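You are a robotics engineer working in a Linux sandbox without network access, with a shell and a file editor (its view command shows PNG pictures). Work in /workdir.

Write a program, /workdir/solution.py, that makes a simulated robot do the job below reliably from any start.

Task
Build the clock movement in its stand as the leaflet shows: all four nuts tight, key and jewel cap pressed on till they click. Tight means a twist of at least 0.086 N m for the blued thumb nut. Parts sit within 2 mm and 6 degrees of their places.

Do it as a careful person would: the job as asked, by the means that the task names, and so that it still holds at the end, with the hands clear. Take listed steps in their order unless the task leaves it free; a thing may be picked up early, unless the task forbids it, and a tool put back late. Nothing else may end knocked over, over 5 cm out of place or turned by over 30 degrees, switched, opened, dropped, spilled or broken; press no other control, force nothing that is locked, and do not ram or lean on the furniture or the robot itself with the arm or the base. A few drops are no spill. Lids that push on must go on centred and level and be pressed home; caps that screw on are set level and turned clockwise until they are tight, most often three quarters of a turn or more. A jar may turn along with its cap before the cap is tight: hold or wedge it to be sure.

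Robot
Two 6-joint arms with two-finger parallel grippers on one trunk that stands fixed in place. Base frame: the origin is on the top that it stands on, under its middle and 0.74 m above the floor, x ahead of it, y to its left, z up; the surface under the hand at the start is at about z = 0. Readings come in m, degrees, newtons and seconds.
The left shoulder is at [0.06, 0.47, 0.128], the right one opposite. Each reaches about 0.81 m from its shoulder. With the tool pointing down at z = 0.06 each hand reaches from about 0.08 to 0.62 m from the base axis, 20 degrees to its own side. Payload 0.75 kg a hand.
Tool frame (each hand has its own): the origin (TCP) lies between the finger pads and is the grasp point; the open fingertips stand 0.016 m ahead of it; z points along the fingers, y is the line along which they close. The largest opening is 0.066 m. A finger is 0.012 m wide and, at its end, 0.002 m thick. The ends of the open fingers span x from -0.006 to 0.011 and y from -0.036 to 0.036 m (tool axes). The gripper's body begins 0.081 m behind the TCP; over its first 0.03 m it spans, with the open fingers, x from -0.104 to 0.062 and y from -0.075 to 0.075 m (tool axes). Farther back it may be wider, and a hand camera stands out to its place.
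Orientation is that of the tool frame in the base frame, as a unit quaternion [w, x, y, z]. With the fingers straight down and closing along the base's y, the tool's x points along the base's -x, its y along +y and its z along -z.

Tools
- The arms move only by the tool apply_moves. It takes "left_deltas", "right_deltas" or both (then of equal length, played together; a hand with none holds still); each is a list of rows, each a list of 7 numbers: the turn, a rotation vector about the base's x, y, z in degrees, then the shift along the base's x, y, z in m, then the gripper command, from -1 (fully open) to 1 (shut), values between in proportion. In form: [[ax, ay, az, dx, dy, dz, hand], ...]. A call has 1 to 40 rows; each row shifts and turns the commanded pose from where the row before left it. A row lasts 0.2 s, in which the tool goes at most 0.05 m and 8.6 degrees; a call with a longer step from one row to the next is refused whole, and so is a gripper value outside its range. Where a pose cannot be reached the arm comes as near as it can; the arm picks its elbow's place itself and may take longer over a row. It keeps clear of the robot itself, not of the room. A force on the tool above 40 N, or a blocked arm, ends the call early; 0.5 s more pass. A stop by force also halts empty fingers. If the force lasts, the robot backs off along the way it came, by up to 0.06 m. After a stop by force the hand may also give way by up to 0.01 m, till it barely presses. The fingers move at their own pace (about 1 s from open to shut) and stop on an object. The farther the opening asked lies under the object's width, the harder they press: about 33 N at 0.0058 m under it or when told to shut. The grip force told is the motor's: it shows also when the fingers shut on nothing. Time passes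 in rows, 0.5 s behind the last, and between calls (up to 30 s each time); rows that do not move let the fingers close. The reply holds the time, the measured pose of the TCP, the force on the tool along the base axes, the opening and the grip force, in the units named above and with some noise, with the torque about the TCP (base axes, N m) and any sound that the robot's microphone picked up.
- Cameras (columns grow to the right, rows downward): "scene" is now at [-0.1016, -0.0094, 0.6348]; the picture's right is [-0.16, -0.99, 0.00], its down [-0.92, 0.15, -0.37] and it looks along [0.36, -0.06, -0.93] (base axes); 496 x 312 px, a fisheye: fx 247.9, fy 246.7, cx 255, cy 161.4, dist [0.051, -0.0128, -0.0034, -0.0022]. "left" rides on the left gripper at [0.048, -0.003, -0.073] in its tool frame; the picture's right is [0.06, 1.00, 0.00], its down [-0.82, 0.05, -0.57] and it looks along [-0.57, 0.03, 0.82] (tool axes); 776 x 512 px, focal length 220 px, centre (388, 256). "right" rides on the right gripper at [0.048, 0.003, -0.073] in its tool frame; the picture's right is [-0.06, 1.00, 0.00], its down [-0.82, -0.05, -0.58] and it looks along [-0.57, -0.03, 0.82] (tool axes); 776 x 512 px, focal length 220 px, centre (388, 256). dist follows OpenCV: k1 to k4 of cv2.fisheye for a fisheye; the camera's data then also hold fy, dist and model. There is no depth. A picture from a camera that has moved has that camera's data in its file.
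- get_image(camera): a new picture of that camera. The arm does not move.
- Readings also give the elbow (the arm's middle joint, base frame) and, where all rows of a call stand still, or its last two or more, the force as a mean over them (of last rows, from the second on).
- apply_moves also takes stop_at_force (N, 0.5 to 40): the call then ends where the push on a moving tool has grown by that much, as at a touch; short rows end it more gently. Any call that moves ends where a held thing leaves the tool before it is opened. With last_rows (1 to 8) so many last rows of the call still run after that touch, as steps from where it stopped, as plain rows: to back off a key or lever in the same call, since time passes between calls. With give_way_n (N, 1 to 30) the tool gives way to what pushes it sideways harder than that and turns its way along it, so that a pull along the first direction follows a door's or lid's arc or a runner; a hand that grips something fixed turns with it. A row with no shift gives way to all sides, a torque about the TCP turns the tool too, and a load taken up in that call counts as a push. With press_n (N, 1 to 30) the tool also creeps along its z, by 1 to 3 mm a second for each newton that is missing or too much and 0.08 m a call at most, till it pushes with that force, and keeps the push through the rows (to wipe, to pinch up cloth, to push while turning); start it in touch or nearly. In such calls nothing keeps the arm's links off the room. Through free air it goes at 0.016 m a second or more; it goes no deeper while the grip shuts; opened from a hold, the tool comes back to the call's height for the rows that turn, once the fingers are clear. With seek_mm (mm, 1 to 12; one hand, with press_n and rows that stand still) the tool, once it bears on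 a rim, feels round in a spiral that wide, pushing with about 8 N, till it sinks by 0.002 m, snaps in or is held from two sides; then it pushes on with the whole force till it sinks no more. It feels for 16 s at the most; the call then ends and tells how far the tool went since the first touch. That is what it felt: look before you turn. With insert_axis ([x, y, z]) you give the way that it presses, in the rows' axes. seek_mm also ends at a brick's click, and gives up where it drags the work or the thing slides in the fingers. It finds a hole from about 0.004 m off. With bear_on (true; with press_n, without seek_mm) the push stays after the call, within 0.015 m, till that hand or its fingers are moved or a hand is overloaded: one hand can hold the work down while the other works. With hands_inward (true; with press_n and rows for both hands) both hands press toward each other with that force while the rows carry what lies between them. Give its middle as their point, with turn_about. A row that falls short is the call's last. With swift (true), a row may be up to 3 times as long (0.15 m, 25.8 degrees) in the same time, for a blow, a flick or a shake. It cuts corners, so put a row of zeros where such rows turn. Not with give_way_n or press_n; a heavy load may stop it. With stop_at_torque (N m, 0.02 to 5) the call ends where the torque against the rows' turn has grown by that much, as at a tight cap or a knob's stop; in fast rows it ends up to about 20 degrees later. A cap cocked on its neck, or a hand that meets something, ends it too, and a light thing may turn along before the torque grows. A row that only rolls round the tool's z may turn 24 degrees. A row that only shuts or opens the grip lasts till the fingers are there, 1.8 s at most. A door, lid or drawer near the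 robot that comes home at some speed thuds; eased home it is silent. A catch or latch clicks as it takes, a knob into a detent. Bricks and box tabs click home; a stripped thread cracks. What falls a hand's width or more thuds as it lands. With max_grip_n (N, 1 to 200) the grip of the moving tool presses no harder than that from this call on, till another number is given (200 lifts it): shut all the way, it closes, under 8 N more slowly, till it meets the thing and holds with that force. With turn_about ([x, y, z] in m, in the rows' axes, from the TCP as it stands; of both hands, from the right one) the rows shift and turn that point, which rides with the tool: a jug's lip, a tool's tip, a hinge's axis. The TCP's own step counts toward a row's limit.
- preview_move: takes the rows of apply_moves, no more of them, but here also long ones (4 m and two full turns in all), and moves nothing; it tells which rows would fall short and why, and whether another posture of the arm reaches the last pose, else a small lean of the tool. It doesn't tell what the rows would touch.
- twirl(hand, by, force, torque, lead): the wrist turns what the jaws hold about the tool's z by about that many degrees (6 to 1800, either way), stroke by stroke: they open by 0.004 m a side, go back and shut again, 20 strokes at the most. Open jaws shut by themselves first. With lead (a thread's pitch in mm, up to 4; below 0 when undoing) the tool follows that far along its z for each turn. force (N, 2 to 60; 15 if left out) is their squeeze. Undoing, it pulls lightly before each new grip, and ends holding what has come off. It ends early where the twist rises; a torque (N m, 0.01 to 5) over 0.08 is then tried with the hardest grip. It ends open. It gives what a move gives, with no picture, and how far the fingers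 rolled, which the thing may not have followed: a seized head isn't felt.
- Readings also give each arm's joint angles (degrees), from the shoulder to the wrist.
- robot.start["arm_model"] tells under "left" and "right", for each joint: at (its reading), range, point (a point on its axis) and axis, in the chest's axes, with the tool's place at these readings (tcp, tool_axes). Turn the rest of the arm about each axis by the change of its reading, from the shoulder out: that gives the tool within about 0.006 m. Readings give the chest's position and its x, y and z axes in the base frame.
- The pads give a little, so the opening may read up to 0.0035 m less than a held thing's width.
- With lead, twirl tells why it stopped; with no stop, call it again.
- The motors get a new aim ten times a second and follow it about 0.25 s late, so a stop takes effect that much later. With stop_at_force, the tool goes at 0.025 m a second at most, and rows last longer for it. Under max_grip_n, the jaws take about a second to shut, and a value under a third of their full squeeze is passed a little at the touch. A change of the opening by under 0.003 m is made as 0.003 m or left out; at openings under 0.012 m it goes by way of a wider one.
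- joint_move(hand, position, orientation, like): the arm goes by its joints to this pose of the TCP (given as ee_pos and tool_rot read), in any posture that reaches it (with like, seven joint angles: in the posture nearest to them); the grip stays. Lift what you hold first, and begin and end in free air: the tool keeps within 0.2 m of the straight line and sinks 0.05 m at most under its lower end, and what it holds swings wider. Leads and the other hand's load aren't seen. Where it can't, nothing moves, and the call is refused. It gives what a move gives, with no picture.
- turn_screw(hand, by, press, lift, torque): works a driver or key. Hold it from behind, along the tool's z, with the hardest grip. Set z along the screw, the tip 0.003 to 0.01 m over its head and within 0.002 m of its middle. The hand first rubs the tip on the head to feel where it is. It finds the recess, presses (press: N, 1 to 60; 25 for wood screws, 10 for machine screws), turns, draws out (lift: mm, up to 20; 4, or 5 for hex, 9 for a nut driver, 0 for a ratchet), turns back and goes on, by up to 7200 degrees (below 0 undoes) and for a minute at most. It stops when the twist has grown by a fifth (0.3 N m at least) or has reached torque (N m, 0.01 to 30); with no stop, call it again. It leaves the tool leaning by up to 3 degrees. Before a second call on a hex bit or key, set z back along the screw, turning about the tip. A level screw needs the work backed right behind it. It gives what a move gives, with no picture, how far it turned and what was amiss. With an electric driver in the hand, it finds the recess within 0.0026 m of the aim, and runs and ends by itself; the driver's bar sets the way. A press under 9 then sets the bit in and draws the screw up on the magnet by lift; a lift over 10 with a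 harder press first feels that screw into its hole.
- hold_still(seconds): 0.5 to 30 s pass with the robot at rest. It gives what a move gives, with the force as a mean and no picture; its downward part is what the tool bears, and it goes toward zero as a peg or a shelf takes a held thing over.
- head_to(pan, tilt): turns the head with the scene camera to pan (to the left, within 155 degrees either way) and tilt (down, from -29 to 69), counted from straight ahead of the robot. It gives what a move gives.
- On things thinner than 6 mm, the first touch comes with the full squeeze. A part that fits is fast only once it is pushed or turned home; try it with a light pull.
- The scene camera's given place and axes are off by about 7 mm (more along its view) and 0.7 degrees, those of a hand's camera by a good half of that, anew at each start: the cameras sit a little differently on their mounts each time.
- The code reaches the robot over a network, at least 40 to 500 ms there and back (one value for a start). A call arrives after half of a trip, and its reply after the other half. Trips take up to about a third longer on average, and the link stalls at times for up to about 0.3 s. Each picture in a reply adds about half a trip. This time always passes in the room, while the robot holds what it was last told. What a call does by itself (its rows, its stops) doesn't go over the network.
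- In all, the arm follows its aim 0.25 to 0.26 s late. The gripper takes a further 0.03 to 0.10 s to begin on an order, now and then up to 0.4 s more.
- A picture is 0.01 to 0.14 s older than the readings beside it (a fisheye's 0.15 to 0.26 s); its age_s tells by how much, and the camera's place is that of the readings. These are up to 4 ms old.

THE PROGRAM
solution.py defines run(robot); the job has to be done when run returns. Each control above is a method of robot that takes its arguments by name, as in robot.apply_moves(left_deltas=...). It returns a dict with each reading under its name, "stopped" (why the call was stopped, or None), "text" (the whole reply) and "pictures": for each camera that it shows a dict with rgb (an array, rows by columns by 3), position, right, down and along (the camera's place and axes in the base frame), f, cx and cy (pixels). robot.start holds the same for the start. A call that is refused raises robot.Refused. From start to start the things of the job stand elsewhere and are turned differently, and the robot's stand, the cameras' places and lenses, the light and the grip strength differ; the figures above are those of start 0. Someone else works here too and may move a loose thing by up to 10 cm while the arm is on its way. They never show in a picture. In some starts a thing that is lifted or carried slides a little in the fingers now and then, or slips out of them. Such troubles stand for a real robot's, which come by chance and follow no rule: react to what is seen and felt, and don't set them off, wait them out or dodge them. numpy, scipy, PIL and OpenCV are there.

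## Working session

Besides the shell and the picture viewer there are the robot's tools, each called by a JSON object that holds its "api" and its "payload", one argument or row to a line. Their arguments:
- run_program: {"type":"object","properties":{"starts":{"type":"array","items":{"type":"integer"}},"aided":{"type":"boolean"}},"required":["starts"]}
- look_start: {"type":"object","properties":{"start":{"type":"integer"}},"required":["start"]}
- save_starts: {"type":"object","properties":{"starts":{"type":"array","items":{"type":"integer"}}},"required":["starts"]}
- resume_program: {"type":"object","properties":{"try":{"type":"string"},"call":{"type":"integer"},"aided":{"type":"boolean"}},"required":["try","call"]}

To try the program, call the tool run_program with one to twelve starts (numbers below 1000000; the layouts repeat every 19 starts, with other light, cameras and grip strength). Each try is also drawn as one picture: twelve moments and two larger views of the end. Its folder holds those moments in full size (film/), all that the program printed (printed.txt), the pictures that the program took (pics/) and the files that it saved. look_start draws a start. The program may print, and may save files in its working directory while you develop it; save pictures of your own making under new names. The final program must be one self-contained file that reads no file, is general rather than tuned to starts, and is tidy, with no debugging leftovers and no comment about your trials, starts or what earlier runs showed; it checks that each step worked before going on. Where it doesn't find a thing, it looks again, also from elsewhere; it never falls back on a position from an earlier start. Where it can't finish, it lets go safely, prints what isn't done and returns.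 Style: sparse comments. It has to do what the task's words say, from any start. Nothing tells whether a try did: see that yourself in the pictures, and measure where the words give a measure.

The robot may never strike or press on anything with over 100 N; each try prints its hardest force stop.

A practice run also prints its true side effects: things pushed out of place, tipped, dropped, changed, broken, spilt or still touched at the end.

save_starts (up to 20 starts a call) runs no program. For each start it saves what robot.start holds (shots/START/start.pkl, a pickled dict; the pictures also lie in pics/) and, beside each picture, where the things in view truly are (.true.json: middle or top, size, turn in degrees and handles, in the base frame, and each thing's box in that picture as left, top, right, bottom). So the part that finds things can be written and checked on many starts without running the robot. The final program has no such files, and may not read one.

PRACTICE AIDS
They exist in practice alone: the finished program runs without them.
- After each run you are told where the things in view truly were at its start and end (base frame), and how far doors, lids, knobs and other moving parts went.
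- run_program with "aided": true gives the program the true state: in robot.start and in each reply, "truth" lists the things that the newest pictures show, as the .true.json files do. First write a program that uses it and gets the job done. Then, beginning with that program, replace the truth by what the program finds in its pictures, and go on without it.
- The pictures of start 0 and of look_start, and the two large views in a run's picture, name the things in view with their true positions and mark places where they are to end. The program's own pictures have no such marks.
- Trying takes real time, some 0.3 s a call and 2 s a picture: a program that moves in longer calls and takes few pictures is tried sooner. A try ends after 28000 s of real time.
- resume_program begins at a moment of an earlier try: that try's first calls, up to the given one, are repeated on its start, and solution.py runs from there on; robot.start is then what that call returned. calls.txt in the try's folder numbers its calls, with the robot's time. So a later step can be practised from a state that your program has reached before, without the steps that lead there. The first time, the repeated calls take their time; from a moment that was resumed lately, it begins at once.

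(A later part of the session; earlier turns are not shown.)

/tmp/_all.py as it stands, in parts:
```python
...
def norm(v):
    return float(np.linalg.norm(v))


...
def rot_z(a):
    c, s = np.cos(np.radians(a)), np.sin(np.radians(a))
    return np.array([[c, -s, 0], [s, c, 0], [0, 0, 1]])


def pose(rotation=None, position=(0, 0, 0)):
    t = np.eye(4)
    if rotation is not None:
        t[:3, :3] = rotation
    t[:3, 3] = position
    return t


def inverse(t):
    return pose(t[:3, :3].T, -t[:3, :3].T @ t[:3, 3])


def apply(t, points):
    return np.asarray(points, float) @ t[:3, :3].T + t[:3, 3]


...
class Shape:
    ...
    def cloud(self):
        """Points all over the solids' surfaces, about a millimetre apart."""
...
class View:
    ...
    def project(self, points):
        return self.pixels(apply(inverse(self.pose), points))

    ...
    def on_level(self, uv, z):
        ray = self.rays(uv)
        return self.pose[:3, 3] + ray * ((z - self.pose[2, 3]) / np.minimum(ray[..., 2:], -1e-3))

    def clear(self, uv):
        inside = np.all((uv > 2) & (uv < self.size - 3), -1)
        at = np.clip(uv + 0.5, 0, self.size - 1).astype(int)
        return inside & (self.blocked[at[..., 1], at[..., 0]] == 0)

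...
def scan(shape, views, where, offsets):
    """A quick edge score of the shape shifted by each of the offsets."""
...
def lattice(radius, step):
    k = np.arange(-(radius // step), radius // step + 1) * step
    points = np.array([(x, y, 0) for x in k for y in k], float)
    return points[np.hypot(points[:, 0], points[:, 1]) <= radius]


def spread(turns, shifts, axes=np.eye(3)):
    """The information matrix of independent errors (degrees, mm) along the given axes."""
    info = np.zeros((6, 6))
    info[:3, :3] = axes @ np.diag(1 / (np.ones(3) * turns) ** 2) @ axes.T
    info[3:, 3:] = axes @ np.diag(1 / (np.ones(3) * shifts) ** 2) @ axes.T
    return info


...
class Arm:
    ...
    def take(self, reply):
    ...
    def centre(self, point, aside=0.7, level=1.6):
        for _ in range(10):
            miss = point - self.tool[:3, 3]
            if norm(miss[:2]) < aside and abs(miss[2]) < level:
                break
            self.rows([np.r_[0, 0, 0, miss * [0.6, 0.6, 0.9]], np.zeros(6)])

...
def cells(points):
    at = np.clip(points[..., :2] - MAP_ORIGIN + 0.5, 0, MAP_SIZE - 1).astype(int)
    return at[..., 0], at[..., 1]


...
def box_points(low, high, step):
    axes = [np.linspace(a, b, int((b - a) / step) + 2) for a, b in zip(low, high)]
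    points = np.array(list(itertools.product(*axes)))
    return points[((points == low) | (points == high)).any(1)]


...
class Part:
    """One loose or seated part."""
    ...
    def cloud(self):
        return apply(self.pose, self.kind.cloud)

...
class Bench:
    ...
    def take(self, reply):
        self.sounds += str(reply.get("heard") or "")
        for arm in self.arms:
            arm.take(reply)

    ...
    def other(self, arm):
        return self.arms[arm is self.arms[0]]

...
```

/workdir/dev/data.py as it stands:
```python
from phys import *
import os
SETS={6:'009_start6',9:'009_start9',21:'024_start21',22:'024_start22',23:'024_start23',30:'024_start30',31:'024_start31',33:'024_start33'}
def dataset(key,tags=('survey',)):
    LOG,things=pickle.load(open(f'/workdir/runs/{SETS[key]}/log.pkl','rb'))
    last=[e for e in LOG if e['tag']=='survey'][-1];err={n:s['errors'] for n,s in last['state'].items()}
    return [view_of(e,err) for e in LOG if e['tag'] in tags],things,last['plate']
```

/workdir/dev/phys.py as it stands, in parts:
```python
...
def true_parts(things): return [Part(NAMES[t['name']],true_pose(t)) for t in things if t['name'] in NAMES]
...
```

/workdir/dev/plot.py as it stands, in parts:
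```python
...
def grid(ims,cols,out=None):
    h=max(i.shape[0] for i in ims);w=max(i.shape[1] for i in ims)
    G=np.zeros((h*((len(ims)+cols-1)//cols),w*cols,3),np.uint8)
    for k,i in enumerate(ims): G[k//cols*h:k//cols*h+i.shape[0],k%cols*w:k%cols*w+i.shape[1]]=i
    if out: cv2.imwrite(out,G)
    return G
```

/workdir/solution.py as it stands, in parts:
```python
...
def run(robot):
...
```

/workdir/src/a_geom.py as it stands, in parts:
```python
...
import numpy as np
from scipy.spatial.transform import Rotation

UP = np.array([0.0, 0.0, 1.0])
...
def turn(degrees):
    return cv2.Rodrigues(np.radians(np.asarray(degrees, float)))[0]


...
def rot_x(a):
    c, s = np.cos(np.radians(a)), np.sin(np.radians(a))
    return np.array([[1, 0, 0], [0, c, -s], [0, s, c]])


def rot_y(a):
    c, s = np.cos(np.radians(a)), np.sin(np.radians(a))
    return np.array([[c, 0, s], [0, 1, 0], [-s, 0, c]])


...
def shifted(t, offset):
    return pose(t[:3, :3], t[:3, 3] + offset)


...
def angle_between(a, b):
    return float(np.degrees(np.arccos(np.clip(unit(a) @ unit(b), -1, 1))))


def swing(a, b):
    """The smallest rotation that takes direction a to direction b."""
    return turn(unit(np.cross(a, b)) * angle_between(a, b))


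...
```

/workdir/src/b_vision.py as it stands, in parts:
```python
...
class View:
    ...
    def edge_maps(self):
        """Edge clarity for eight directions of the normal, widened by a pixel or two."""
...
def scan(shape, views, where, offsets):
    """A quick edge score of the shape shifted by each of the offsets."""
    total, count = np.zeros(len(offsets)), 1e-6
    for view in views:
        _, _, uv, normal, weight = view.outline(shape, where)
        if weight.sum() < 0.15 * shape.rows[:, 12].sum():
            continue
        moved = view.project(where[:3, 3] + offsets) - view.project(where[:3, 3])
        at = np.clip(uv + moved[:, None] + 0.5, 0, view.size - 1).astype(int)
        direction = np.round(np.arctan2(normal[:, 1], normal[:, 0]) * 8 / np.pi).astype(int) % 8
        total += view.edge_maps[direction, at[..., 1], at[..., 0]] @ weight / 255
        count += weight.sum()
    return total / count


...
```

```bash
cd /workdir; cat > /tmp/s4.py <<'E'
import sys;sys.path.insert(0,'/workdir/dev')
from data import *
MAT,WOOD,GLARE,BRASS,BLUE,RED,STEEL,UNSEEN=range(8)
def materials(view):
    logs=np.log(cv2.GaussianBlur(view.rgb.astype(np.float32),(0,0),.7)+8)
    red,blue,light=logs[...,0]-logs[...,1],logs[...,2]-logs[...,1],logs[...,1]
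    lit=(view.blocked==0)&(light>4)
    mat=lit&(red<np.percentile(red[lit],8)+.07)
    for _ in range(2):
        r,b=red-np.median(red[mat]),blue-np.median(blue[mat])
        mat=lit&(np.abs(r)<.06)&(np.abs(b)<.06)
    coded=np.clip(light*40,0,255).astype(np.uint8)
    even=np.abs(coded.astype(np.int16)-cv2.medianBlur(coded,15))<11
    return np.select([view.blocked>0,even&(np.abs(r)<.085)&(np.abs(b)<.1),even&(r>.2)&(r<.5)&(b<-.06)&(b>-.34),even&(view.rgb[...,0]>245)&(b>-.34)&(r<.5),b>.3,r>.6,b<-.34],[UNSEEN,MAT,WOOD,GLARE,BLUE,RED,BRASS],STEEL).astype(np.uint8)
PAL=np.uint8([(90,140,90),(130,180,220),(230,240,255),(0,200,255),(255,0,0),(0,0,255),(30,30,30),(128,128,128)])
ims=[]
for key,i in ((9,5),(21,9),(22,20),(23,4),(30,24),(31,6),(33,10),(6,25)):
    V,things,plate=dataset(key);v=V[i];t=time.time();m=materials(v);print(time.time()-t)
    ims+=[PAL[m][:260]]
grid(ims,2,'v/a.png')
E
python /tmp/s4.py
```

```text
0.027590036392211914
0.0270388126373291
0.030060768127441406
0.026340484619140625
0.02687859535217285
0.021964073181152344
0.022047042846679688
0.020922422409057617
```

View /workdir/v/a.png

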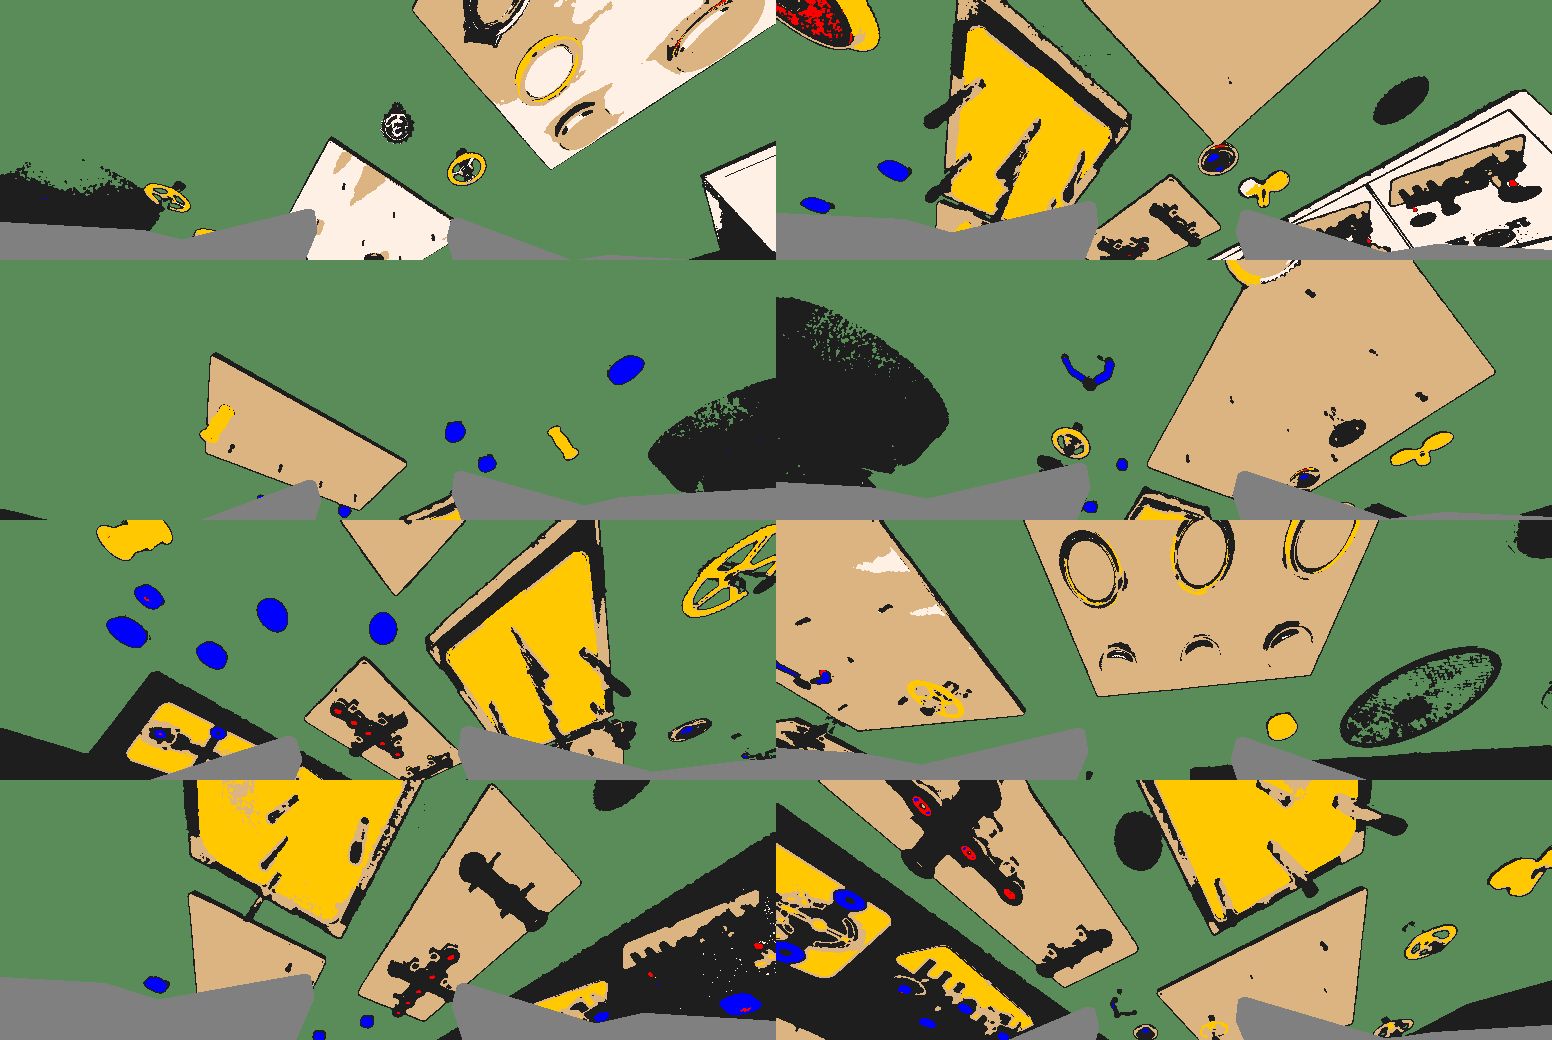

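```bash
cd /workdir; cat > src/g_map.py <<'E'
MAT, WOOD, GLARE, STEEL, BRASS, BLUE, RED, UNSEEN = range(8)
CELL, BOARD_TOP = 2, 8.0
LEVELS = np.array([2, 5, 8, 11, 14, 17, 20, 24, 28, 32, 36, 40, 44])
FIXTURES = (((0, 0), 48, 600), ((60, 470), 108, 150), ((60, -470), 108, 150))


def chroma(rgb):
    logs = np.log(cv2.GaussianBlur(rgb.astype(np.float32), (0, 0), 0.7) + 8)
    return logs[..., 0] - logs[..., 1], logs[..., 2] - logs[..., 1], logs[..., 1]


def mat_colour(views):
    """The green mat's chroma, as one camera renders it."""
    red, blue, light = (np.concatenate(part) for part in zip(*(chroma(view.rgb[:200:3, ::3]) for view in views)))
    mat = (light > 4) & (red < np.percentile(red[light > 4], 8) + 0.07)
    for _ in range(2):
        colour = np.median(red[mat]), np.median(blue[mat])
        mat = (light > 4) & (np.abs(red - colour[0]) < 0.06) & (np.abs(blue - colour[1]) < 0.06)
    return colour


def materials(view, mat):
    red, blue, light = chroma(view.rgb)
    red, blue, coded = red - mat[0], blue - mat[1], np.clip(light * 40, 0, 255).astype(np.uint8)
    even = cv2.absdiff(coded, cv2.medianBlur(coded, 15)) < 11
    pale = even & (blue > -0.34) & (red < 0.5)
    tests = {UNSEEN: view.blocked > 0, MAT: even & (np.abs(red) < 0.085) & (np.abs(blue) < 0.1),
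             WOOD: pale & (red > 0.2) & (blue < -0.06), GLARE: pale & (view.rgb[..., 0] > 245),
             BLUE: blue > 0.3, RED: red > 0.55, BRASS: blue < -0.34}
    return np.select(list(tests.values()), list(tests), STEEL).astype(np.uint8)


def disc(diameter):
    return cv2.getStructuringElement(cv2.MORPH_ELLIPSE, (int(diameter / CELL) | 1,) * 2)


def covered(view, points, margin=0):
    """The pixels within the hull of these points."""
    mask = np.zeros_like(view.blocked)
    ahead = points[apply(inverse(view.pose), points)[:, 2] > 5]
    if len(ahead):
        cv2.fillConvexPoly(mask, cv2.convexHull(view.project(ahead).clip(-9000, 9000).round().astype(np.int32)), 1)
    return cv2.dilate(mask, np.ones((2 * margin + 1,) * 2)) > 0


def vote(views, masks, weights, z):
    """The share of the views in which each cell of the level z falls on the mask, and their weight."""
    total = np.zeros((*MAP_SIZE // CELL, 2), np.float32)
    for view, mask, weight in zip(views, masks, weights):
        lens = np.array([[view.f, 0, view.centre[0]], [0, view.f, view.centre[1]], [0, 0, 1]])
        spread_out = np.c_[[0, CELL, 0], [CELL, 0, 0], np.r_[MAP_ORIGIN, z] - view.pose[:3, 3]]
        total += cv2.warpPerspective(np.dstack([mask * weight, weight]), lens @ view.pose[:3, :3].T @ spread_out,
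                                     total.shape[1::-1], flags=cv2.INTER_LINEAR | cv2.WARP_INVERSE_MAP)
    return total[..., 0] / (total[..., 1] + 1e-3), total[..., 1]


def fine(coarse):
    return np.kron(coarse, np.ones((CELL, CELL))).astype(np.float32)


class Layout:
    """What a round of views tells of the bench: boards, tall things, and small things standing about."""

    def __init__(self, views, plate, boards=None):
        self.views, self.weights = views, []
        x, y = np.meshgrid(*(np.arange(n // CELL) * CELL + low for n, low in zip(MAP_SIZE, MAP_ORIGIN)), indexing="ij")
        self.grid = np.dstack([x, y, 0 * x])
        stand = apply(plate, box_points((-89, -51, -PLATE_TOP), (89, 51, 2), 20))
        works = apply(plate, box_points((-78, -42, 0), (68, 42, 60), 20))
        for view in views:
            view.materials = materials(view, view.arm.mat)
            u, v = np.meshgrid(*map(np.arange, view.size))
            far = np.linalg.norm(view.on_level(np.dstack([u, v]), 0) - view.pose[:3, 3], axis=2)
            usable = (view.blocked == 0) & ~covered(view, stand) & ~covered(view, works)
            self.weights.append((np.clip((400 - far) / 170, 0, 1) ** 2 * usable).astype(np.float32))
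        self.fixed = np.zeros(x.shape, np.float32)
        for (at_x, at_y), radius, height in FIXTURES:
            self.fixed[np.hypot(x - at_x, y - at_y) < radius] = height
        self.taken = (self.fixed > 0) | (np.abs(apply(inverse(plate), self.grid)[..., :2]) < [90, 52]).all(2)
        self.boards = self.find_boards() if boards is None else boards
        self.floor = sum((self.inside(*board) for board in self.boards), 0 * self.fixed).clip(0, 1) * BOARD_TOP
        self.tall = self.find_tall()
        self.filled = self.carve()

    def share(self, kinds, z):
        return vote(self.views, [np.isin(view.materials, kinds) for view in self.views], self.weights, z)

    def inside(self, where, half):
        return (np.abs(apply(inverse(where), self.grid)[..., :2]) < half).all(2)

    def find_boards(self):
        wood, weight = self.share((WOOD, GLARE), BOARD_TOP)
        grain = self.share((WOOD,), BOARD_TOP)[0]
        bare = (self.share((MAT,), BOARD_TOP)[0] > 0.45) | (weight < 0.05) | self.taken
        solid = cv2.morphologyEx((~bare).astype(np.uint8), cv2.MORPH_OPEN, disc(62))
        count, labels = cv2.connectedComponents(solid)
        boards = []
        for area in (labels == k for k in range(1, count)):
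            middle, size, angle = cv2.minAreaRect(self.grid[area][:, :2].astype(np.float32))
            if wood[area].mean() > 0.5 and grain[area].mean() > 0.15 and max(size) < 270:
                boards.append((pose(rot_z(angle), (*middle, 0)), np.array(size) / 2 + 1))
        return boards

    def find_tall(self):
        """The leaflets, as slopes that rise from where the mat ends."""
        hidden = (self.share((MAT,), 0)[0] < 0.2) & (self.floor == 0) & ~self.taken & (self.grid[..., 0] > 300)
        hidden = cv2.morphologyEx(hidden.astype(np.uint8), cv2.MORPH_OPEN, disc(70))
        hidden = cv2.dilate(hidden, disc(8))
        return np.minimum(cv2.distanceTransform(hidden, cv2.DIST_L2, 5) * CELL * 2.8, 275)

    def carve(self):
        """For each level, the cells that most views see as something other than mat or board."""
        masks = []
        for view in self.views:
            view.odd = view.materials > MAT
            for where, half in self.boards:
                board = covered(view, apply(where, box_points((*-half, 0), (*half, BOARD_TOP), 20)), 1)
                view.odd &= ~board | (view.materials > GLARE)
            masks.append(cv2.dilate(view.odd.astype(np.uint8), np.ones((3, 3))))
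        free = ~self.taken & (self.tall == 0)
        shares = [vote(self.views, masks, self.weights, z) for z in LEVELS]
        self.weight = shares[0][1]
        return np.array([(share > 0.62) & (weight > 0.5) & free & (z > self.floor) for z, (share, weight) in zip(LEVELS, shares)])
E
mv src/g_job.py src/h_bench.py; mv src/h_hand.py src/j_hand.py
cat >> dev/data.py <<'E'
def prepared(key):
    V,things,plate=dataset(key,('survey','cal'));V=[v for v in V if v.pose[2,3]<290]
    for side in (1,-1):
        mine=[v for v in V if v.arm.side==side];m=mat_colour(mine)
        for v in mine: v.arm.mat=m
    return V,things,plate
def topmap(H,top=45):
    im=cv2.applyColorMap(np.clip(H/top*255,0,255).astype(np.uint8),cv2.COLORMAP_TURBO);im[H==0]=(60,60,60);return im
E
cat > /tmp/s5.py <<'E'
import sys;sys.path.insert(0,'/workdir/dev')
from data import *
ims=[]
for key in SETS:
    V,things,plate=prepared(key);t=time.time();L=Layout(V,plate)
    print(key,len(V),round(time.time()-t,1),[(np.round(w[:2,3]).tolist(),np.round(2*h).tolist()) for w,h in L.boards])
    H=np.maximum.reduce([(L.filled*LEVELS[:,None,None]).max(0),L.floor,L.tall/6,L.taken*1.]);im=topmap(H);im[L.weight<.5]//=2
    im=cv2.resize(im,None,fx=1.5,fy=1.5,interpolation=cv2.INTER_NEAREST)
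    for p in true_parts(things): cv2.circle(im,tuple(((p.middle[:2]-MAP_ORIGIN)[::-1]*.75).astype(int)),16,(255,255,255),1)
    ims.append(im[100:590,80:970][::-1,::-1])
grid(ims,2,'v/a.png')
E
python /tmp/s5.py
```

```text
6 49 5.0 [([213.0, -227.0], [111.0, 187.0]), ([322.0, 220.0], [205.0, 196.0]), ([318.0, 499.0], [188.0, 174.0]), ([439.0, -26.0], [186.0, 98.0])]
9 47 4.6 [([192.0, -294.0], [112.0, 155.0]), ([268.0, 116.0], [194.0, 202.0]), ([292.0, 405.0], [188.0, 114.0]), ([367.0, -117.0], [96.0, 184.0]), ([368.0, -668.0], [61.0, 61.0]), ([486.0, -668.0], [73.0, 66.0])]
21 49 4.7 [([308.0, 219.0], [204.0, 198.0]), ([318.0, 504.0], [178.0, 190.0]), ([289.0, -210.0], [186.0, 112.0]), ([433.0, -19.0], [187.0, 99.0])]
22 49 4.6 [([320.0, 221.0], [207.0, 197.0]), ([320.0, 500.0], [190.0, 178.0]), ([336.0, -250.0], [114.0, 190.0]), ([432.0, -21.0], [98.0, 184.0])]
23 49 4.7 [([328.0, 122.0], [202.0, 210.0]), ([292.0, -316.0], [187.0, 113.0]), ([326.0, 399.0], [188.0, 178.0]), ([457.0, -145.0], [99.0, 186.0])]
30 49 5.1 [([326.0, 219.0], [203.0, 200.0]), ([284.0, -217.0], [188.0, 111.0]), ([325.0, 499.0], [188.0, 176.0]), ([431.0, -23.0], [184.0, 96.0])]
31 47 4.7 [([228.0, -267.0], [184.0, 110.0]), ([272.0, 176.0], [198.0, 202.0]), ([310.0, 447.0], [190.0, 106.0]), ([434.0, -649.0], [103.0, 270.0]), ([392.0, -67.0], [98.0, 184.0])]
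33 49 4.9 [([287.0, -216.0], [186.0, 112.0]), ([326.0, 221.0], [203.0, 197.0]), ([321.0, 499.0], [188.0, 176.0]), ([427.0, -55.0], [98.0, 185.0])]
```

View /workdir/v/a.png

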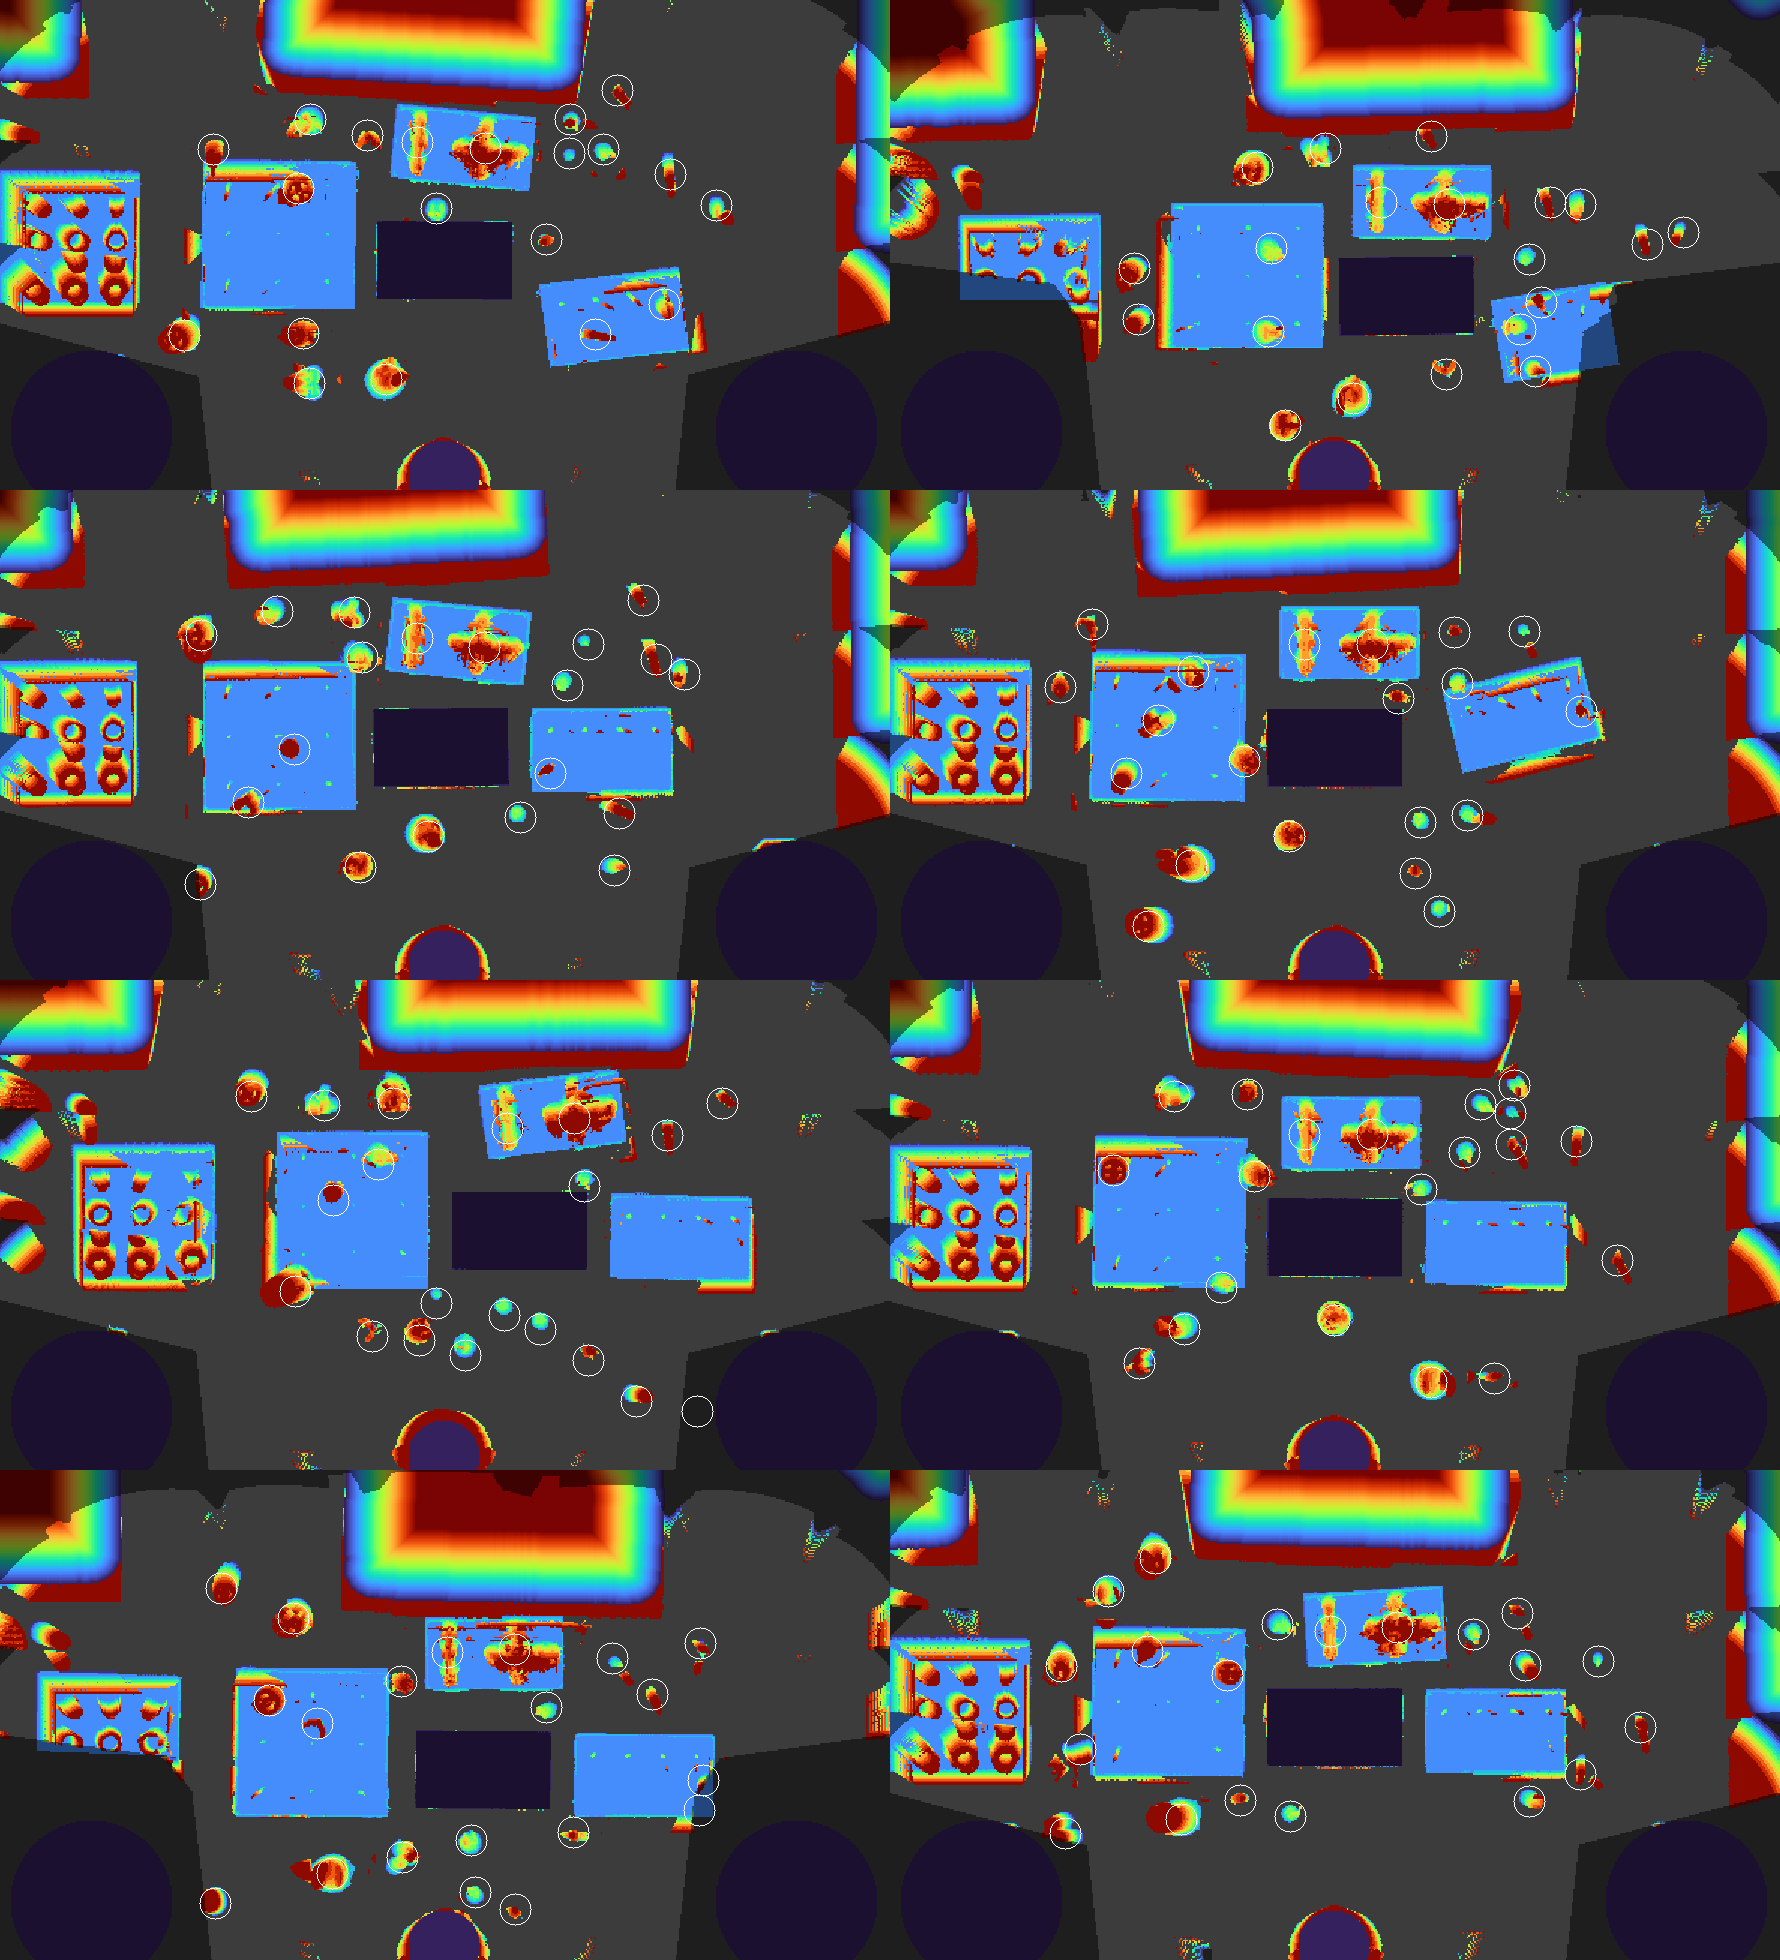

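```bash
cd /workdir; python - <<'E'
s=open('src/g_map.py').read()
i=s.index('class Layout:')
s=s[:i]+'''def silhouette(view, points):
    """The window of the picture round these points, and their mask in it."""
    uv = view.project(points).round().astype(int)
    low, high = np.clip(uv.min(0) - 9, 0, view.size - 1), np.clip(uv.max(0) + 10, 1, view.size)
    uv = uv[((uv >= low) & (uv < high)).all(1)] - low
    mask = np.zeros((high - low)[::-1], np.uint8)
    mask[uv[:, 1], uv[:, 0]] = 1
    return np.s_[low[1]:high[1], low[0]:high[0]], cv2.morphologyEx(mask, cv2.MORPH_CLOSE, np.ones((3, 3)))


class Layout:
    """What a round of views tells of the bench: boards, tall things, and small things standing about."""

    def __init__(self, views, plate, earlier=None):
        self.views = views
        x, y = np.meshgrid(*(np.arange(n // CELL) * CELL + low for n, low in zip(MAP_SIZE, MAP_ORIGIN)), indexing="ij")
        self.grid, self.fixed = np.dstack([x, y, 0 * x]), np.zeros(x.shape, np.float32)
        for (at_x, at_y), radius, height in FIXTURES:
            self.fixed[np.hypot(x - at_x, y - at_y) < radius] = height
        self.taken = (self.fixed > 0) | self.inside(plate, (90, 52))
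        for view in views:
            self.prepare(view, plate)
        self.boards = earlier.boards if earlier else self.find_boards()
        self.floor = sum((self.inside(*board) for board in self.boards), 0 * self.fixed).clip(0, 1) * BOARD_TOP
        self.tall = earlier.tall if earlier else self.find_tall()
        for view in views:
            self.mark_oddities(view)

    @staticmethod
    def prepare(view, plate):
        view.materials = materials(view, view.arm.mat)
        spots = view.on_level(np.dstack(np.meshgrid(*map(np.arange, view.size))), 0)
        far = np.linalg.norm(spots - view.pose[:3, 3], axis=2)
        usable = view.blocked == 0
        for corners in (((-89, -51, -PLATE_TOP), (89, 51, 2)), ((-74, -42, 0), (74, 42, 58))):
            usable &= ~covered(view, apply(plate, box_points(*corners, 20)))
        view.trust = (np.clip((400 - far) / 170, 0, 1) ** 2 * usable).astype(np.float32)
        view.cells = tuple((at // CELL).astype(np.int16) for at in cells(spots))

    def share(self, kinds, z):
        return vote(self.views, [np.isin(view.materials, kinds) for view in self.views], z)

    def inside(self, where, half):
        return (np.abs(apply(inverse(where), self.grid)[..., :2]) < half).all(2)

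    def level(self, points):
        return self.floor[tuple(at // CELL for at in cells(points))]

    def find_boards(self):
        wood, weight = self.share((WOOD, GLARE), BOARD_TOP)
        grain = self.share((WOOD,), BOARD_TOP)[0]
        bare = (self.share((MAT,), BOARD_TOP)[0] > 0.25) | (weight < 0.05) | self.taken
        count, labels = cv2.connectedComponents(cv2.morphologyEx((~bare).astype(np.uint8), cv2.MORPH_OPEN, disc(62)))
        boards = []
        for area in (labels == k for k in range(1, count)):
            middle, size, angle = cv2.minAreaRect(self.grid[area][:, :2].astype(np.float32))
            if wood[area].mean() > 0.5 and grain[area].mean() > 0.15 and max(size) < 250:
                boards.append((pose(rot_z(angle), (*middle, 0)), np.array(size) / 2 + 0.5))
        return boards

    def find_tall(self):
        """The leaflets, as slopes that rise from where the mat ends."""
        hidden = (self.share((MAT,), 0)[0] < 0.2) & (self.floor == 0) & ~self.taken & (self.grid[..., 0] > 300)
        hidden = cv2.dilate(cv2.morphologyEx(hidden.astype(np.uint8), cv2.MORPH_OPEN, disc(70)), disc(8))
        return np.minimum(cv2.distanceTransform(hidden, cv2.DIST_L2, 5) * CELL * 2.8, 275)

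    def mark_oddities(self, view):
        """Marks the pixels that are neither mat nor board."""
        view.odd = view.materials > MAT
        for where, half in self.boards:
            outer = covered(view, apply(where, box_points((*-half - 2, 0), (*half + 2, BOARD_TOP), 20)), 2)
            inner = covered(view, apply(where, box_points((*-half + 5, BOARD_TOP), (*half - 5, BOARD_TOP), 20)))
            view.odd &= ~outer | (view.materials > GLARE)
            view.trust[outer & ~inner & (view.materials < BRASS)] *= 0.05
        view.trust[cv2.dilate(np.maximum(self.tall, self.fixed), disc(14))[view.cells] > 0] = 0

    def explain(self, part):
        for view in self.views:
            if apply(inverse(view.pose), part.middle)[2] > 50:
                window, mask = silhouette(view, part.cloud())
                view.trust[window][cv2.dilate(mask, np.ones((9, 9))) > 0] = 0

    def carve(self):
        """For each level, the cells that most views see as odd."""
        masks = [cv2.dilate(view.odd.astype(np.uint8), np.ones((3, 3))) for view in self.views]
        free = ~self.taken & (self.tall == 0)
        shares = [vote(self.views, masks, z) for z in LEVELS]
        return np.array([(share > 0.62) & (weight > 0.4) & free & (z > self.floor) for z, (share, weight) in zip(LEVELS, shares)])

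    def spots(self):
        """Where things seem to stand, the bulkiest first."""
        bulk = cv2.GaussianBlur((self.carve() * np.exp(-LEVELS / 30)[:, None, None]).sum(0), (0, 0), 3.0)
        peaks = (bulk >= cv2.dilate(bulk, disc(22))) & (bulk > 0.22)
        return list(self.grid[peaks][np.argsort(-bulk[peaks])])

    def ground(self):
        """The heights of all that has not been explained as a part."""
        filled = self.carve()
        rooted = np.cumprod(filled | (LEVELS[:, None, None] <= self.floor), axis=0) * filled
        things = (rooted * LEVELS[:, None, None]).max(0)
        things = np.where(things > self.floor + 4, np.minimum(things + 3, 19), 0)
        return fine(np.maximum.reduce([self.floor, things, self.tall, self.fixed]))
'''
s=s.replace('''def vote(views, masks, weights, z):''','''def vote(views, masks, z):''').replace('''    for view, mask, weight in zip(views, masks, weights):''','''    for view, mask in zip(views, masks):''').replace('np.dstack([mask * weight, weight])','np.dstack([mask * view.trust, view.trust])')
open('src/g_map.py','w').write(s)
E
cat > src/g_recog.py <<'E'
REST_TOP = 18.0


@functools.lru_cache(None)
def resting_ways(kind):
    """The rotations in which a kind of part can lie on a level top."""
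    solids = kind.shape.solids
    middles = np.array([np.array([x, y, (z0 + z1) / 2])[[0, 2, 1] if upright else [0, 1, 2]] for x, y, _, _, z0, z1, upright in solids])
    centre = np.average(middles, 0, (solids[:, 2] ** 2 - solids[:, 3].clip(0) ** 2) * (solids[:, 5] - solids[:, 4]))
    hull = ConvexHull(kind.cloud)
    corners, ways = kind.cloud[hull.vertices] - centre, []
    downs = hull.equations[:, :3]
    if not kind.period:
        downs = np.c_[np.hypot(downs[:, 0], downs[:, 1]), 0 * downs[:, 0], downs[:, 2]]
    heights = (downs @ corners.T).max(1)
    for down, height in sorted(zip(downs, heights), key=lambda pair: pair[1]):
        way = swing(down + [1e-4, 0, 0], -UP)
        twins = [down, down * [-1, -1, 1]] if kind.period == 180 else [down]
        rocked = [rot_y(k) @ way for k in (-3, 3)] + [rot_x(k) @ way for k in (-3, 3) if kind.period]
        if all((corners @ -other[2]).max() > height for other in rocked) and \
                all(angle_between(twin, -other[2]) > 12 for twin in twins for other in ways):
            ways.append(way)
    return ways


def attitudes(kind, usual):
    """Rotations to try when looking for a part: as it usually stands, or fallen and propped up."""
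    if usual:
        ways = [rot_x(90) if kind is KEY else np.eye(3)]
        return [rot_z(yaw) @ way for way in ways for yaw in (range(0, 360 if kind is KEY else kind.period, 10) or [0])]
    ways = resting_ways(kind) + [rot_y(tilt) for tilt in (15, 32) if not kind.period]
    if kind is KEY:
        ways += [turn(lean) @ rot_x(90) for lean in ((18, 0, 0), (-18, 0, 0), (0, 18, 0), (0, -18, 0))]
    return [rot_z(yaw) @ way for way in ways for yaw in (range(0, 360, 15) if kind.period or abs(way[2, 2]) < 0.99 else [0])]


def laid(kind, axes, spot, level):
    """The pose in which a part so turned has its middle over the spot and rests on the level."""
    points = kind.cloud @ axes.T
    middle = (points.min(0) + points.max(0)) / 2
    return pose(axes, (spot[0] - middle[0], spot[1] - middle[1], level - points[:, 2].min()))


def best_views(views, spot, count=4):
    ranked = []
    for view in views:
        uv = view.project(spot + lattice(12, 12) + UP * 14)
        far = norm(view.pose[:3, 3] - spot)
        if far < 380 and view.clear(uv).all():
            at = uv.round().astype(int)
            ranked.append((far + 150 * (view.trust[at[:, 1], at[:, 0]] == 0).mean(), len(ranked), view))
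    return [view for *_, view in sorted(ranked)[:count]]


def likeness(part, views):
    """Edge score, share of the outline's inside and of its surroundings that is odd, and the shares of the materials."""
    rows = []
    for view in views:
        found = fit(part.kind.shape, [view], part.pose, spread(0.3, (1.5, 1.5, 0.5)), reaches=(2.5, 1.5, 1.5))
        window, mask = silhouette(view, apply(found.pose, part.kind.cloud))
        seen = view.materials[window] != UNSEEN
        inner = (mask > 0) & seen
        outer = (cv2.dilate(mask, np.ones((13, 13))) > cv2.dilate(mask, np.ones((7, 7)))) & (view.trust[window] > 0)
        if inner.sum() > 0.5 * mask.sum() > 0:
            odd, stuff = view.odd[window], view.materials[window][inner]
            rows.append([found.score, odd[inner].mean(), odd[outer].sum() / (outer.sum() + 5)] + [(stuff == k).mean() for k in (BRASS, BLUE, RED, STEEL)])
    return np.mean(rows, 0) if rows else np.zeros(7)


def matches(kind, views, spot, levels, usual):
    """The best poses of a kind of part near a spot."""
    offsets, starts = lattice(12 + kind.radius / 4, 1.5), []
    for axes, level in itertools.product(attitudes(kind, usual), levels):
        where = laid(kind, axes, spot, level)
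        scores = scan(kind.shape, views[:3], where, offsets)
        starts.append((scores.max(), len(starts), shifted(where, offsets[scores.argmax()])))
    prior = spread((0.5, 0.5, 6), (5, 5, 1)) if usual else spread(6, (5, 5, 2.5))
    return [Part(kind, fit(kind.shape, views, where, prior).pose) for *_, where in sorted(starts)[::-1][:2 if usual else 5]]
E
sed -i 's/^from scipy.spatial.transform import Rotation/from scipy.spatial import ConvexHull\nfrom scipy.spatial.transform import Rotation/' src/a_geom.py
cat > /tmp/s6.py <<'E'
import sys;sys.path.insert(0,'/workdir/dev')
from data import *
for k in ORDER: print(k.name,[round(angle_between(w[:,2],UP)) for w in resting_ways(k)],len(attitudes(k,False)),len(k.cloud))
R=[]
for key in map(int,sys.argv[1:]):
    V,things,plate=prepared(key);t=time.time();L=Layout(V,plate);S=L.spots();T=true_parts(things)
    print(key,len(S),'spots',round(time.time()-t,1),[np.round(2*h).tolist() for w,h in L.boards],'unspotted',[(p.kind.name,round(min(norm((p.middle-s)[:2]) for s in S))) for p in T if min(norm((p.middle-s)[:2]) for s in S)>15])
    for s in S:
        vs=best_views(V,s)
        if not vs: continue
        near=min(T,key=lambda p:norm((p.middle-s)[:2]));there=near.kind.name if norm((near.middle-s)[:2])<near.kind.radius+14 else None
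        for k in ORDER:
            lv=set(L.level(s+lattice(8,8)))|({REST_TOP} if k in(CROSS,STRAIGHT) and L.level(s)>0 else set())
            for p in matches(k,vs,s,lv,True)[:1]:
                ok=k is near.kind and norm((p.middle-near.middle)[:2])<15
                R.append((key,k.name,ok,there,near.tilt if there else 0,p.middle,likeness(p,vs)))
    print('  t',round(time.time()-t))
pickle.dump(R,open(f'/tmp/R{sys.argv[1]}.pkl','wb'))
E
(OMP_NUM_THREADS=1 python /tmp/s6.py 6 9 21 22 > /tmp/o1 2>&1 &  OMP_NUM_THREADS=1 python /tmp/s6.py 23 30 31 33 > /tmp/o2 2>&1; wait); cat /tmp/o1; tail -8 /tmp/o2
```

```text
Still running in the background as job /tmp/bash_jobs.1000/3ad0bd413d4e (pid 3810).
```

```bash
cat /tmp/o1 /tmp/o2; top -bn1 | head -12; free -m
```

```text
top - 21:09:43 up  2:53,  0 users,  load average: 2.07, 1.84, 1.09
Tasks: 84 total, 3 running, 81 sleep, 0 d-sleep, 0 stopped, 0 zombie
%Cpu(s):100.0 us,  0.0 sy,  0.0 ni,  0.0 id,  0.0 wa,  0.0 hi,  0.0 si,  0.0 st 
MiB Mem :   3984.7 total,   1416.6 free,   2435.7 used,    358.3 buff/cache     
MiB Swap:      0.0 total,      0.0 free,      0.0 used.   1549.0 avail Mem 

  PID USER      PR  NI    VIRT    RES    SHR S  %CPU  %MEM     TIME+ COMMAND
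 3817 agent     20   0 1483768   1.1g  59192 R  99.1  27.0   9:45.52 python3.13
 3818 agent     20   0 1501608   1.1g  59168 R  99.1  27.4   9:45.65 python3.13
  443 root      20   0    5544   1056    940 S   5.0   0.0   0:00.95 memfd:sea+
    1 root      10 -10   65292  13268  10128 S   0.0   0.3   0:41.58 process_a+
    2 root      20   0       0      0      0 S   0.0   0.0   0:00.00 kthreadd
               total        used        free      shared  buff/cache   available
Mem:            3984        2435        1416          13         358        1549
Swap:              0           0           0
```

```bash
pkill -f s6.py; sleep 1; cd /workdir; cat > /tmp/s7.py <<'E'
import sys;sys.path.insert(0,'/workdir/dev')
from data import *
import cProfile,pstats
for k in ORDER: t=time.time();print(k.name,[round(angle_between(w[:,2],UP)) for w in resting_ways(k)],len(attitudes(k,False)),len(k.cloud),len(k.shape.rows),len(k.shape.solids),round(time.time()-t,1))
V,things,plate=prepared(6);t=time.time();L=Layout(V,plate);S=L.spots();print(len(S),time.time()-t)
def f():
  for s in S[:3]:
    vs=best_views(V,s)
    for k in ORDER:
        for p in matches(k,vs,s,[0],True)[:1]: likeness(p,vs)
cProfile.run('f()','/tmp/prof');pstats.Stats('/tmp/prof').sort_stats('tottime').print_stats(8)
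E
timeout 300 python -u /tmp/s7.py | cut -c1-150
```

```text
spring barrel [0, 180, 102] 74 8880 345 3 0.1
large wheel [48, 133, 0, 180] 98 4506 503 4 0.1
medium wheel [60, 135, 0, 180] 98 3722 446 4 0.1
small wheel [69, 139, 180, 0] 98 3210 400 4 0.0
escape wheel [79, 180, 0] 74 2478 330 4 0.0
pallet anchor [90, 90, 90, 90, 70, 65, 65, 69, 69, 62, 62, 63, 63, 61, 61, 61, 61, 155, 147, 147, 180, 162, 162, 157, 157, 0] 624 3037 314 35 0.0
pillar [90, 0, 180] 74 1916 162 3 0.0
cross bridge [0, 180, 90, 90, 90, 90] 144 17097 904 47 0.0
straight bridge [0, 180, 90] 72 8253 391 23 0.0
thumb nut [180, 0, 52, 90] 98 1435 158 2 0.0
balance wheel [180, 0, 90] 74 2775 332 3 0.1
ratchet wheel [0, 180, 90] 74 2218 286 2 0.0
jewel cap [180, 0, 90] 74 509 125 1 0.0
winding key [90, 86, 86, 47, 0, 180] 240 3016 318 4 0.0
80 7.547645807266235
Sun Dec 27 21:15:14 2026    /tmp/prof

         558747 function calls in 8.372 seconds

   Ordered by: internal time
   List reduced from 158 to 8 due to restriction <8>

   ncalls  tottime  percall  cumtime  percall filename:lineno(function)
      408    3.203    0.008    6.084    0.015 /tmp/_all.py:355(scan)
     6740    0.557    0.000    0.557    0.000 /tmp/_all.py:179(<genexpr>)
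    20746    0.460    0.000    0.460    0.000 {method 'reduce' of 'numpy.ufunc' objects}
     1430    0.351    0.000    1.007    0.001 /tmp/_all.py:165(hides)
    13125    0.281    0.000    0.281    0.000 {method 'astype' of 'numpy.ndarray' objects}
     5250    0.244    0.000    0.244    0.000 {remap}
     1430    0.184    0.000    1.765    0.001 /tmp/_all.py:274(outline)
```

```bash
cd /workdir; python - <<'E'
s=open('src/b_vision.py').read()
a=s.index("        moved = view.project(where[:3, 3] + offsets)");b=s.index("        count += weight.sum()")
s=s[:a]+'''        uv, normal, weight = (values[::len(uv) // 150 + 1] for values in (uv, normal, weight))
        moved = view.project(where[:3, 3] + offsets) - view.project(where[:3, 3])
        u, v = ((np.int32(uv[:, k] * 8 + 4) + np.int32(moved[:, k, None] * 8)) >> 3 for k in (0, 1))
        direction = np.int32(np.round(np.arctan2(normal[:, 1], normal[:, 0]) * 8 / np.pi)) % 8
        rows, columns = view.blocked.shape
        at = (direction * rows + v.clip(0, rows - 1)) * columns + u.clip(0, columns - 1)
        total += view.edge_maps.take(at) @ np.float32(weight / 255)
'''+s[b:]
open('src/b_vision.py','w').write(s)
s=open('src/g_recog.py').read()
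s=s.replace("for k in (-3, 3)] + [rot_x(k) @ way for k in (-3, 3) if kind.period]","for k in (-3, 3)] + [turn(np.array(k) * 2) @ way for k in itertools.product((-1, 1), (-1, 0, 1), (0,)) if kind.period]")
open('src/g_recog.py','w').write(s)
E
timeout 300 python -u /tmp/s7.py | cut -c1-150 | sed -n '6p;8p;14,30p'
```

```text
pallet anchor [90, 90, 90, 90, 70, 69, 69, 63, 63, 61, 61, 155, 180, 162, 162, 158, 158, 0] 432 3037 314 35 0.0
cross bridge [0, 180, 90, 90, 90, 90] 144 17097 904 47 0.0
winding key [90, 47, 0, 180] 192 3016 318 4 0.0
80 6.847545623779297
Sun Dec 27 21:15:38 2026    /tmp/prof

         568947 function calls in 3.206 seconds

   Ordered by: internal time
   List reduced from 162 to 8 due to restriction <8>

   ncalls  tottime  percall  cumtime  percall filename:lineno(function)
     6740    0.516    0.000    0.516    0.000 /tmp/_all.py:179(<genexpr>)
    20746    0.450    0.000    0.450    0.000 {method 'reduce' of 'numpy.ufunc' objects}
     1430    0.249    0.000    0.837    0.001 /tmp/_all.py:165(hides)
     5250    0.225    0.000    0.225    0.000 {remap}
     1430    0.126    0.000    1.348    0.001 /tmp/_all.py:274(outline)
      750    0.114    0.000    0.845    0.001 /tmp/_all.py:304(nearest_edges)
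```

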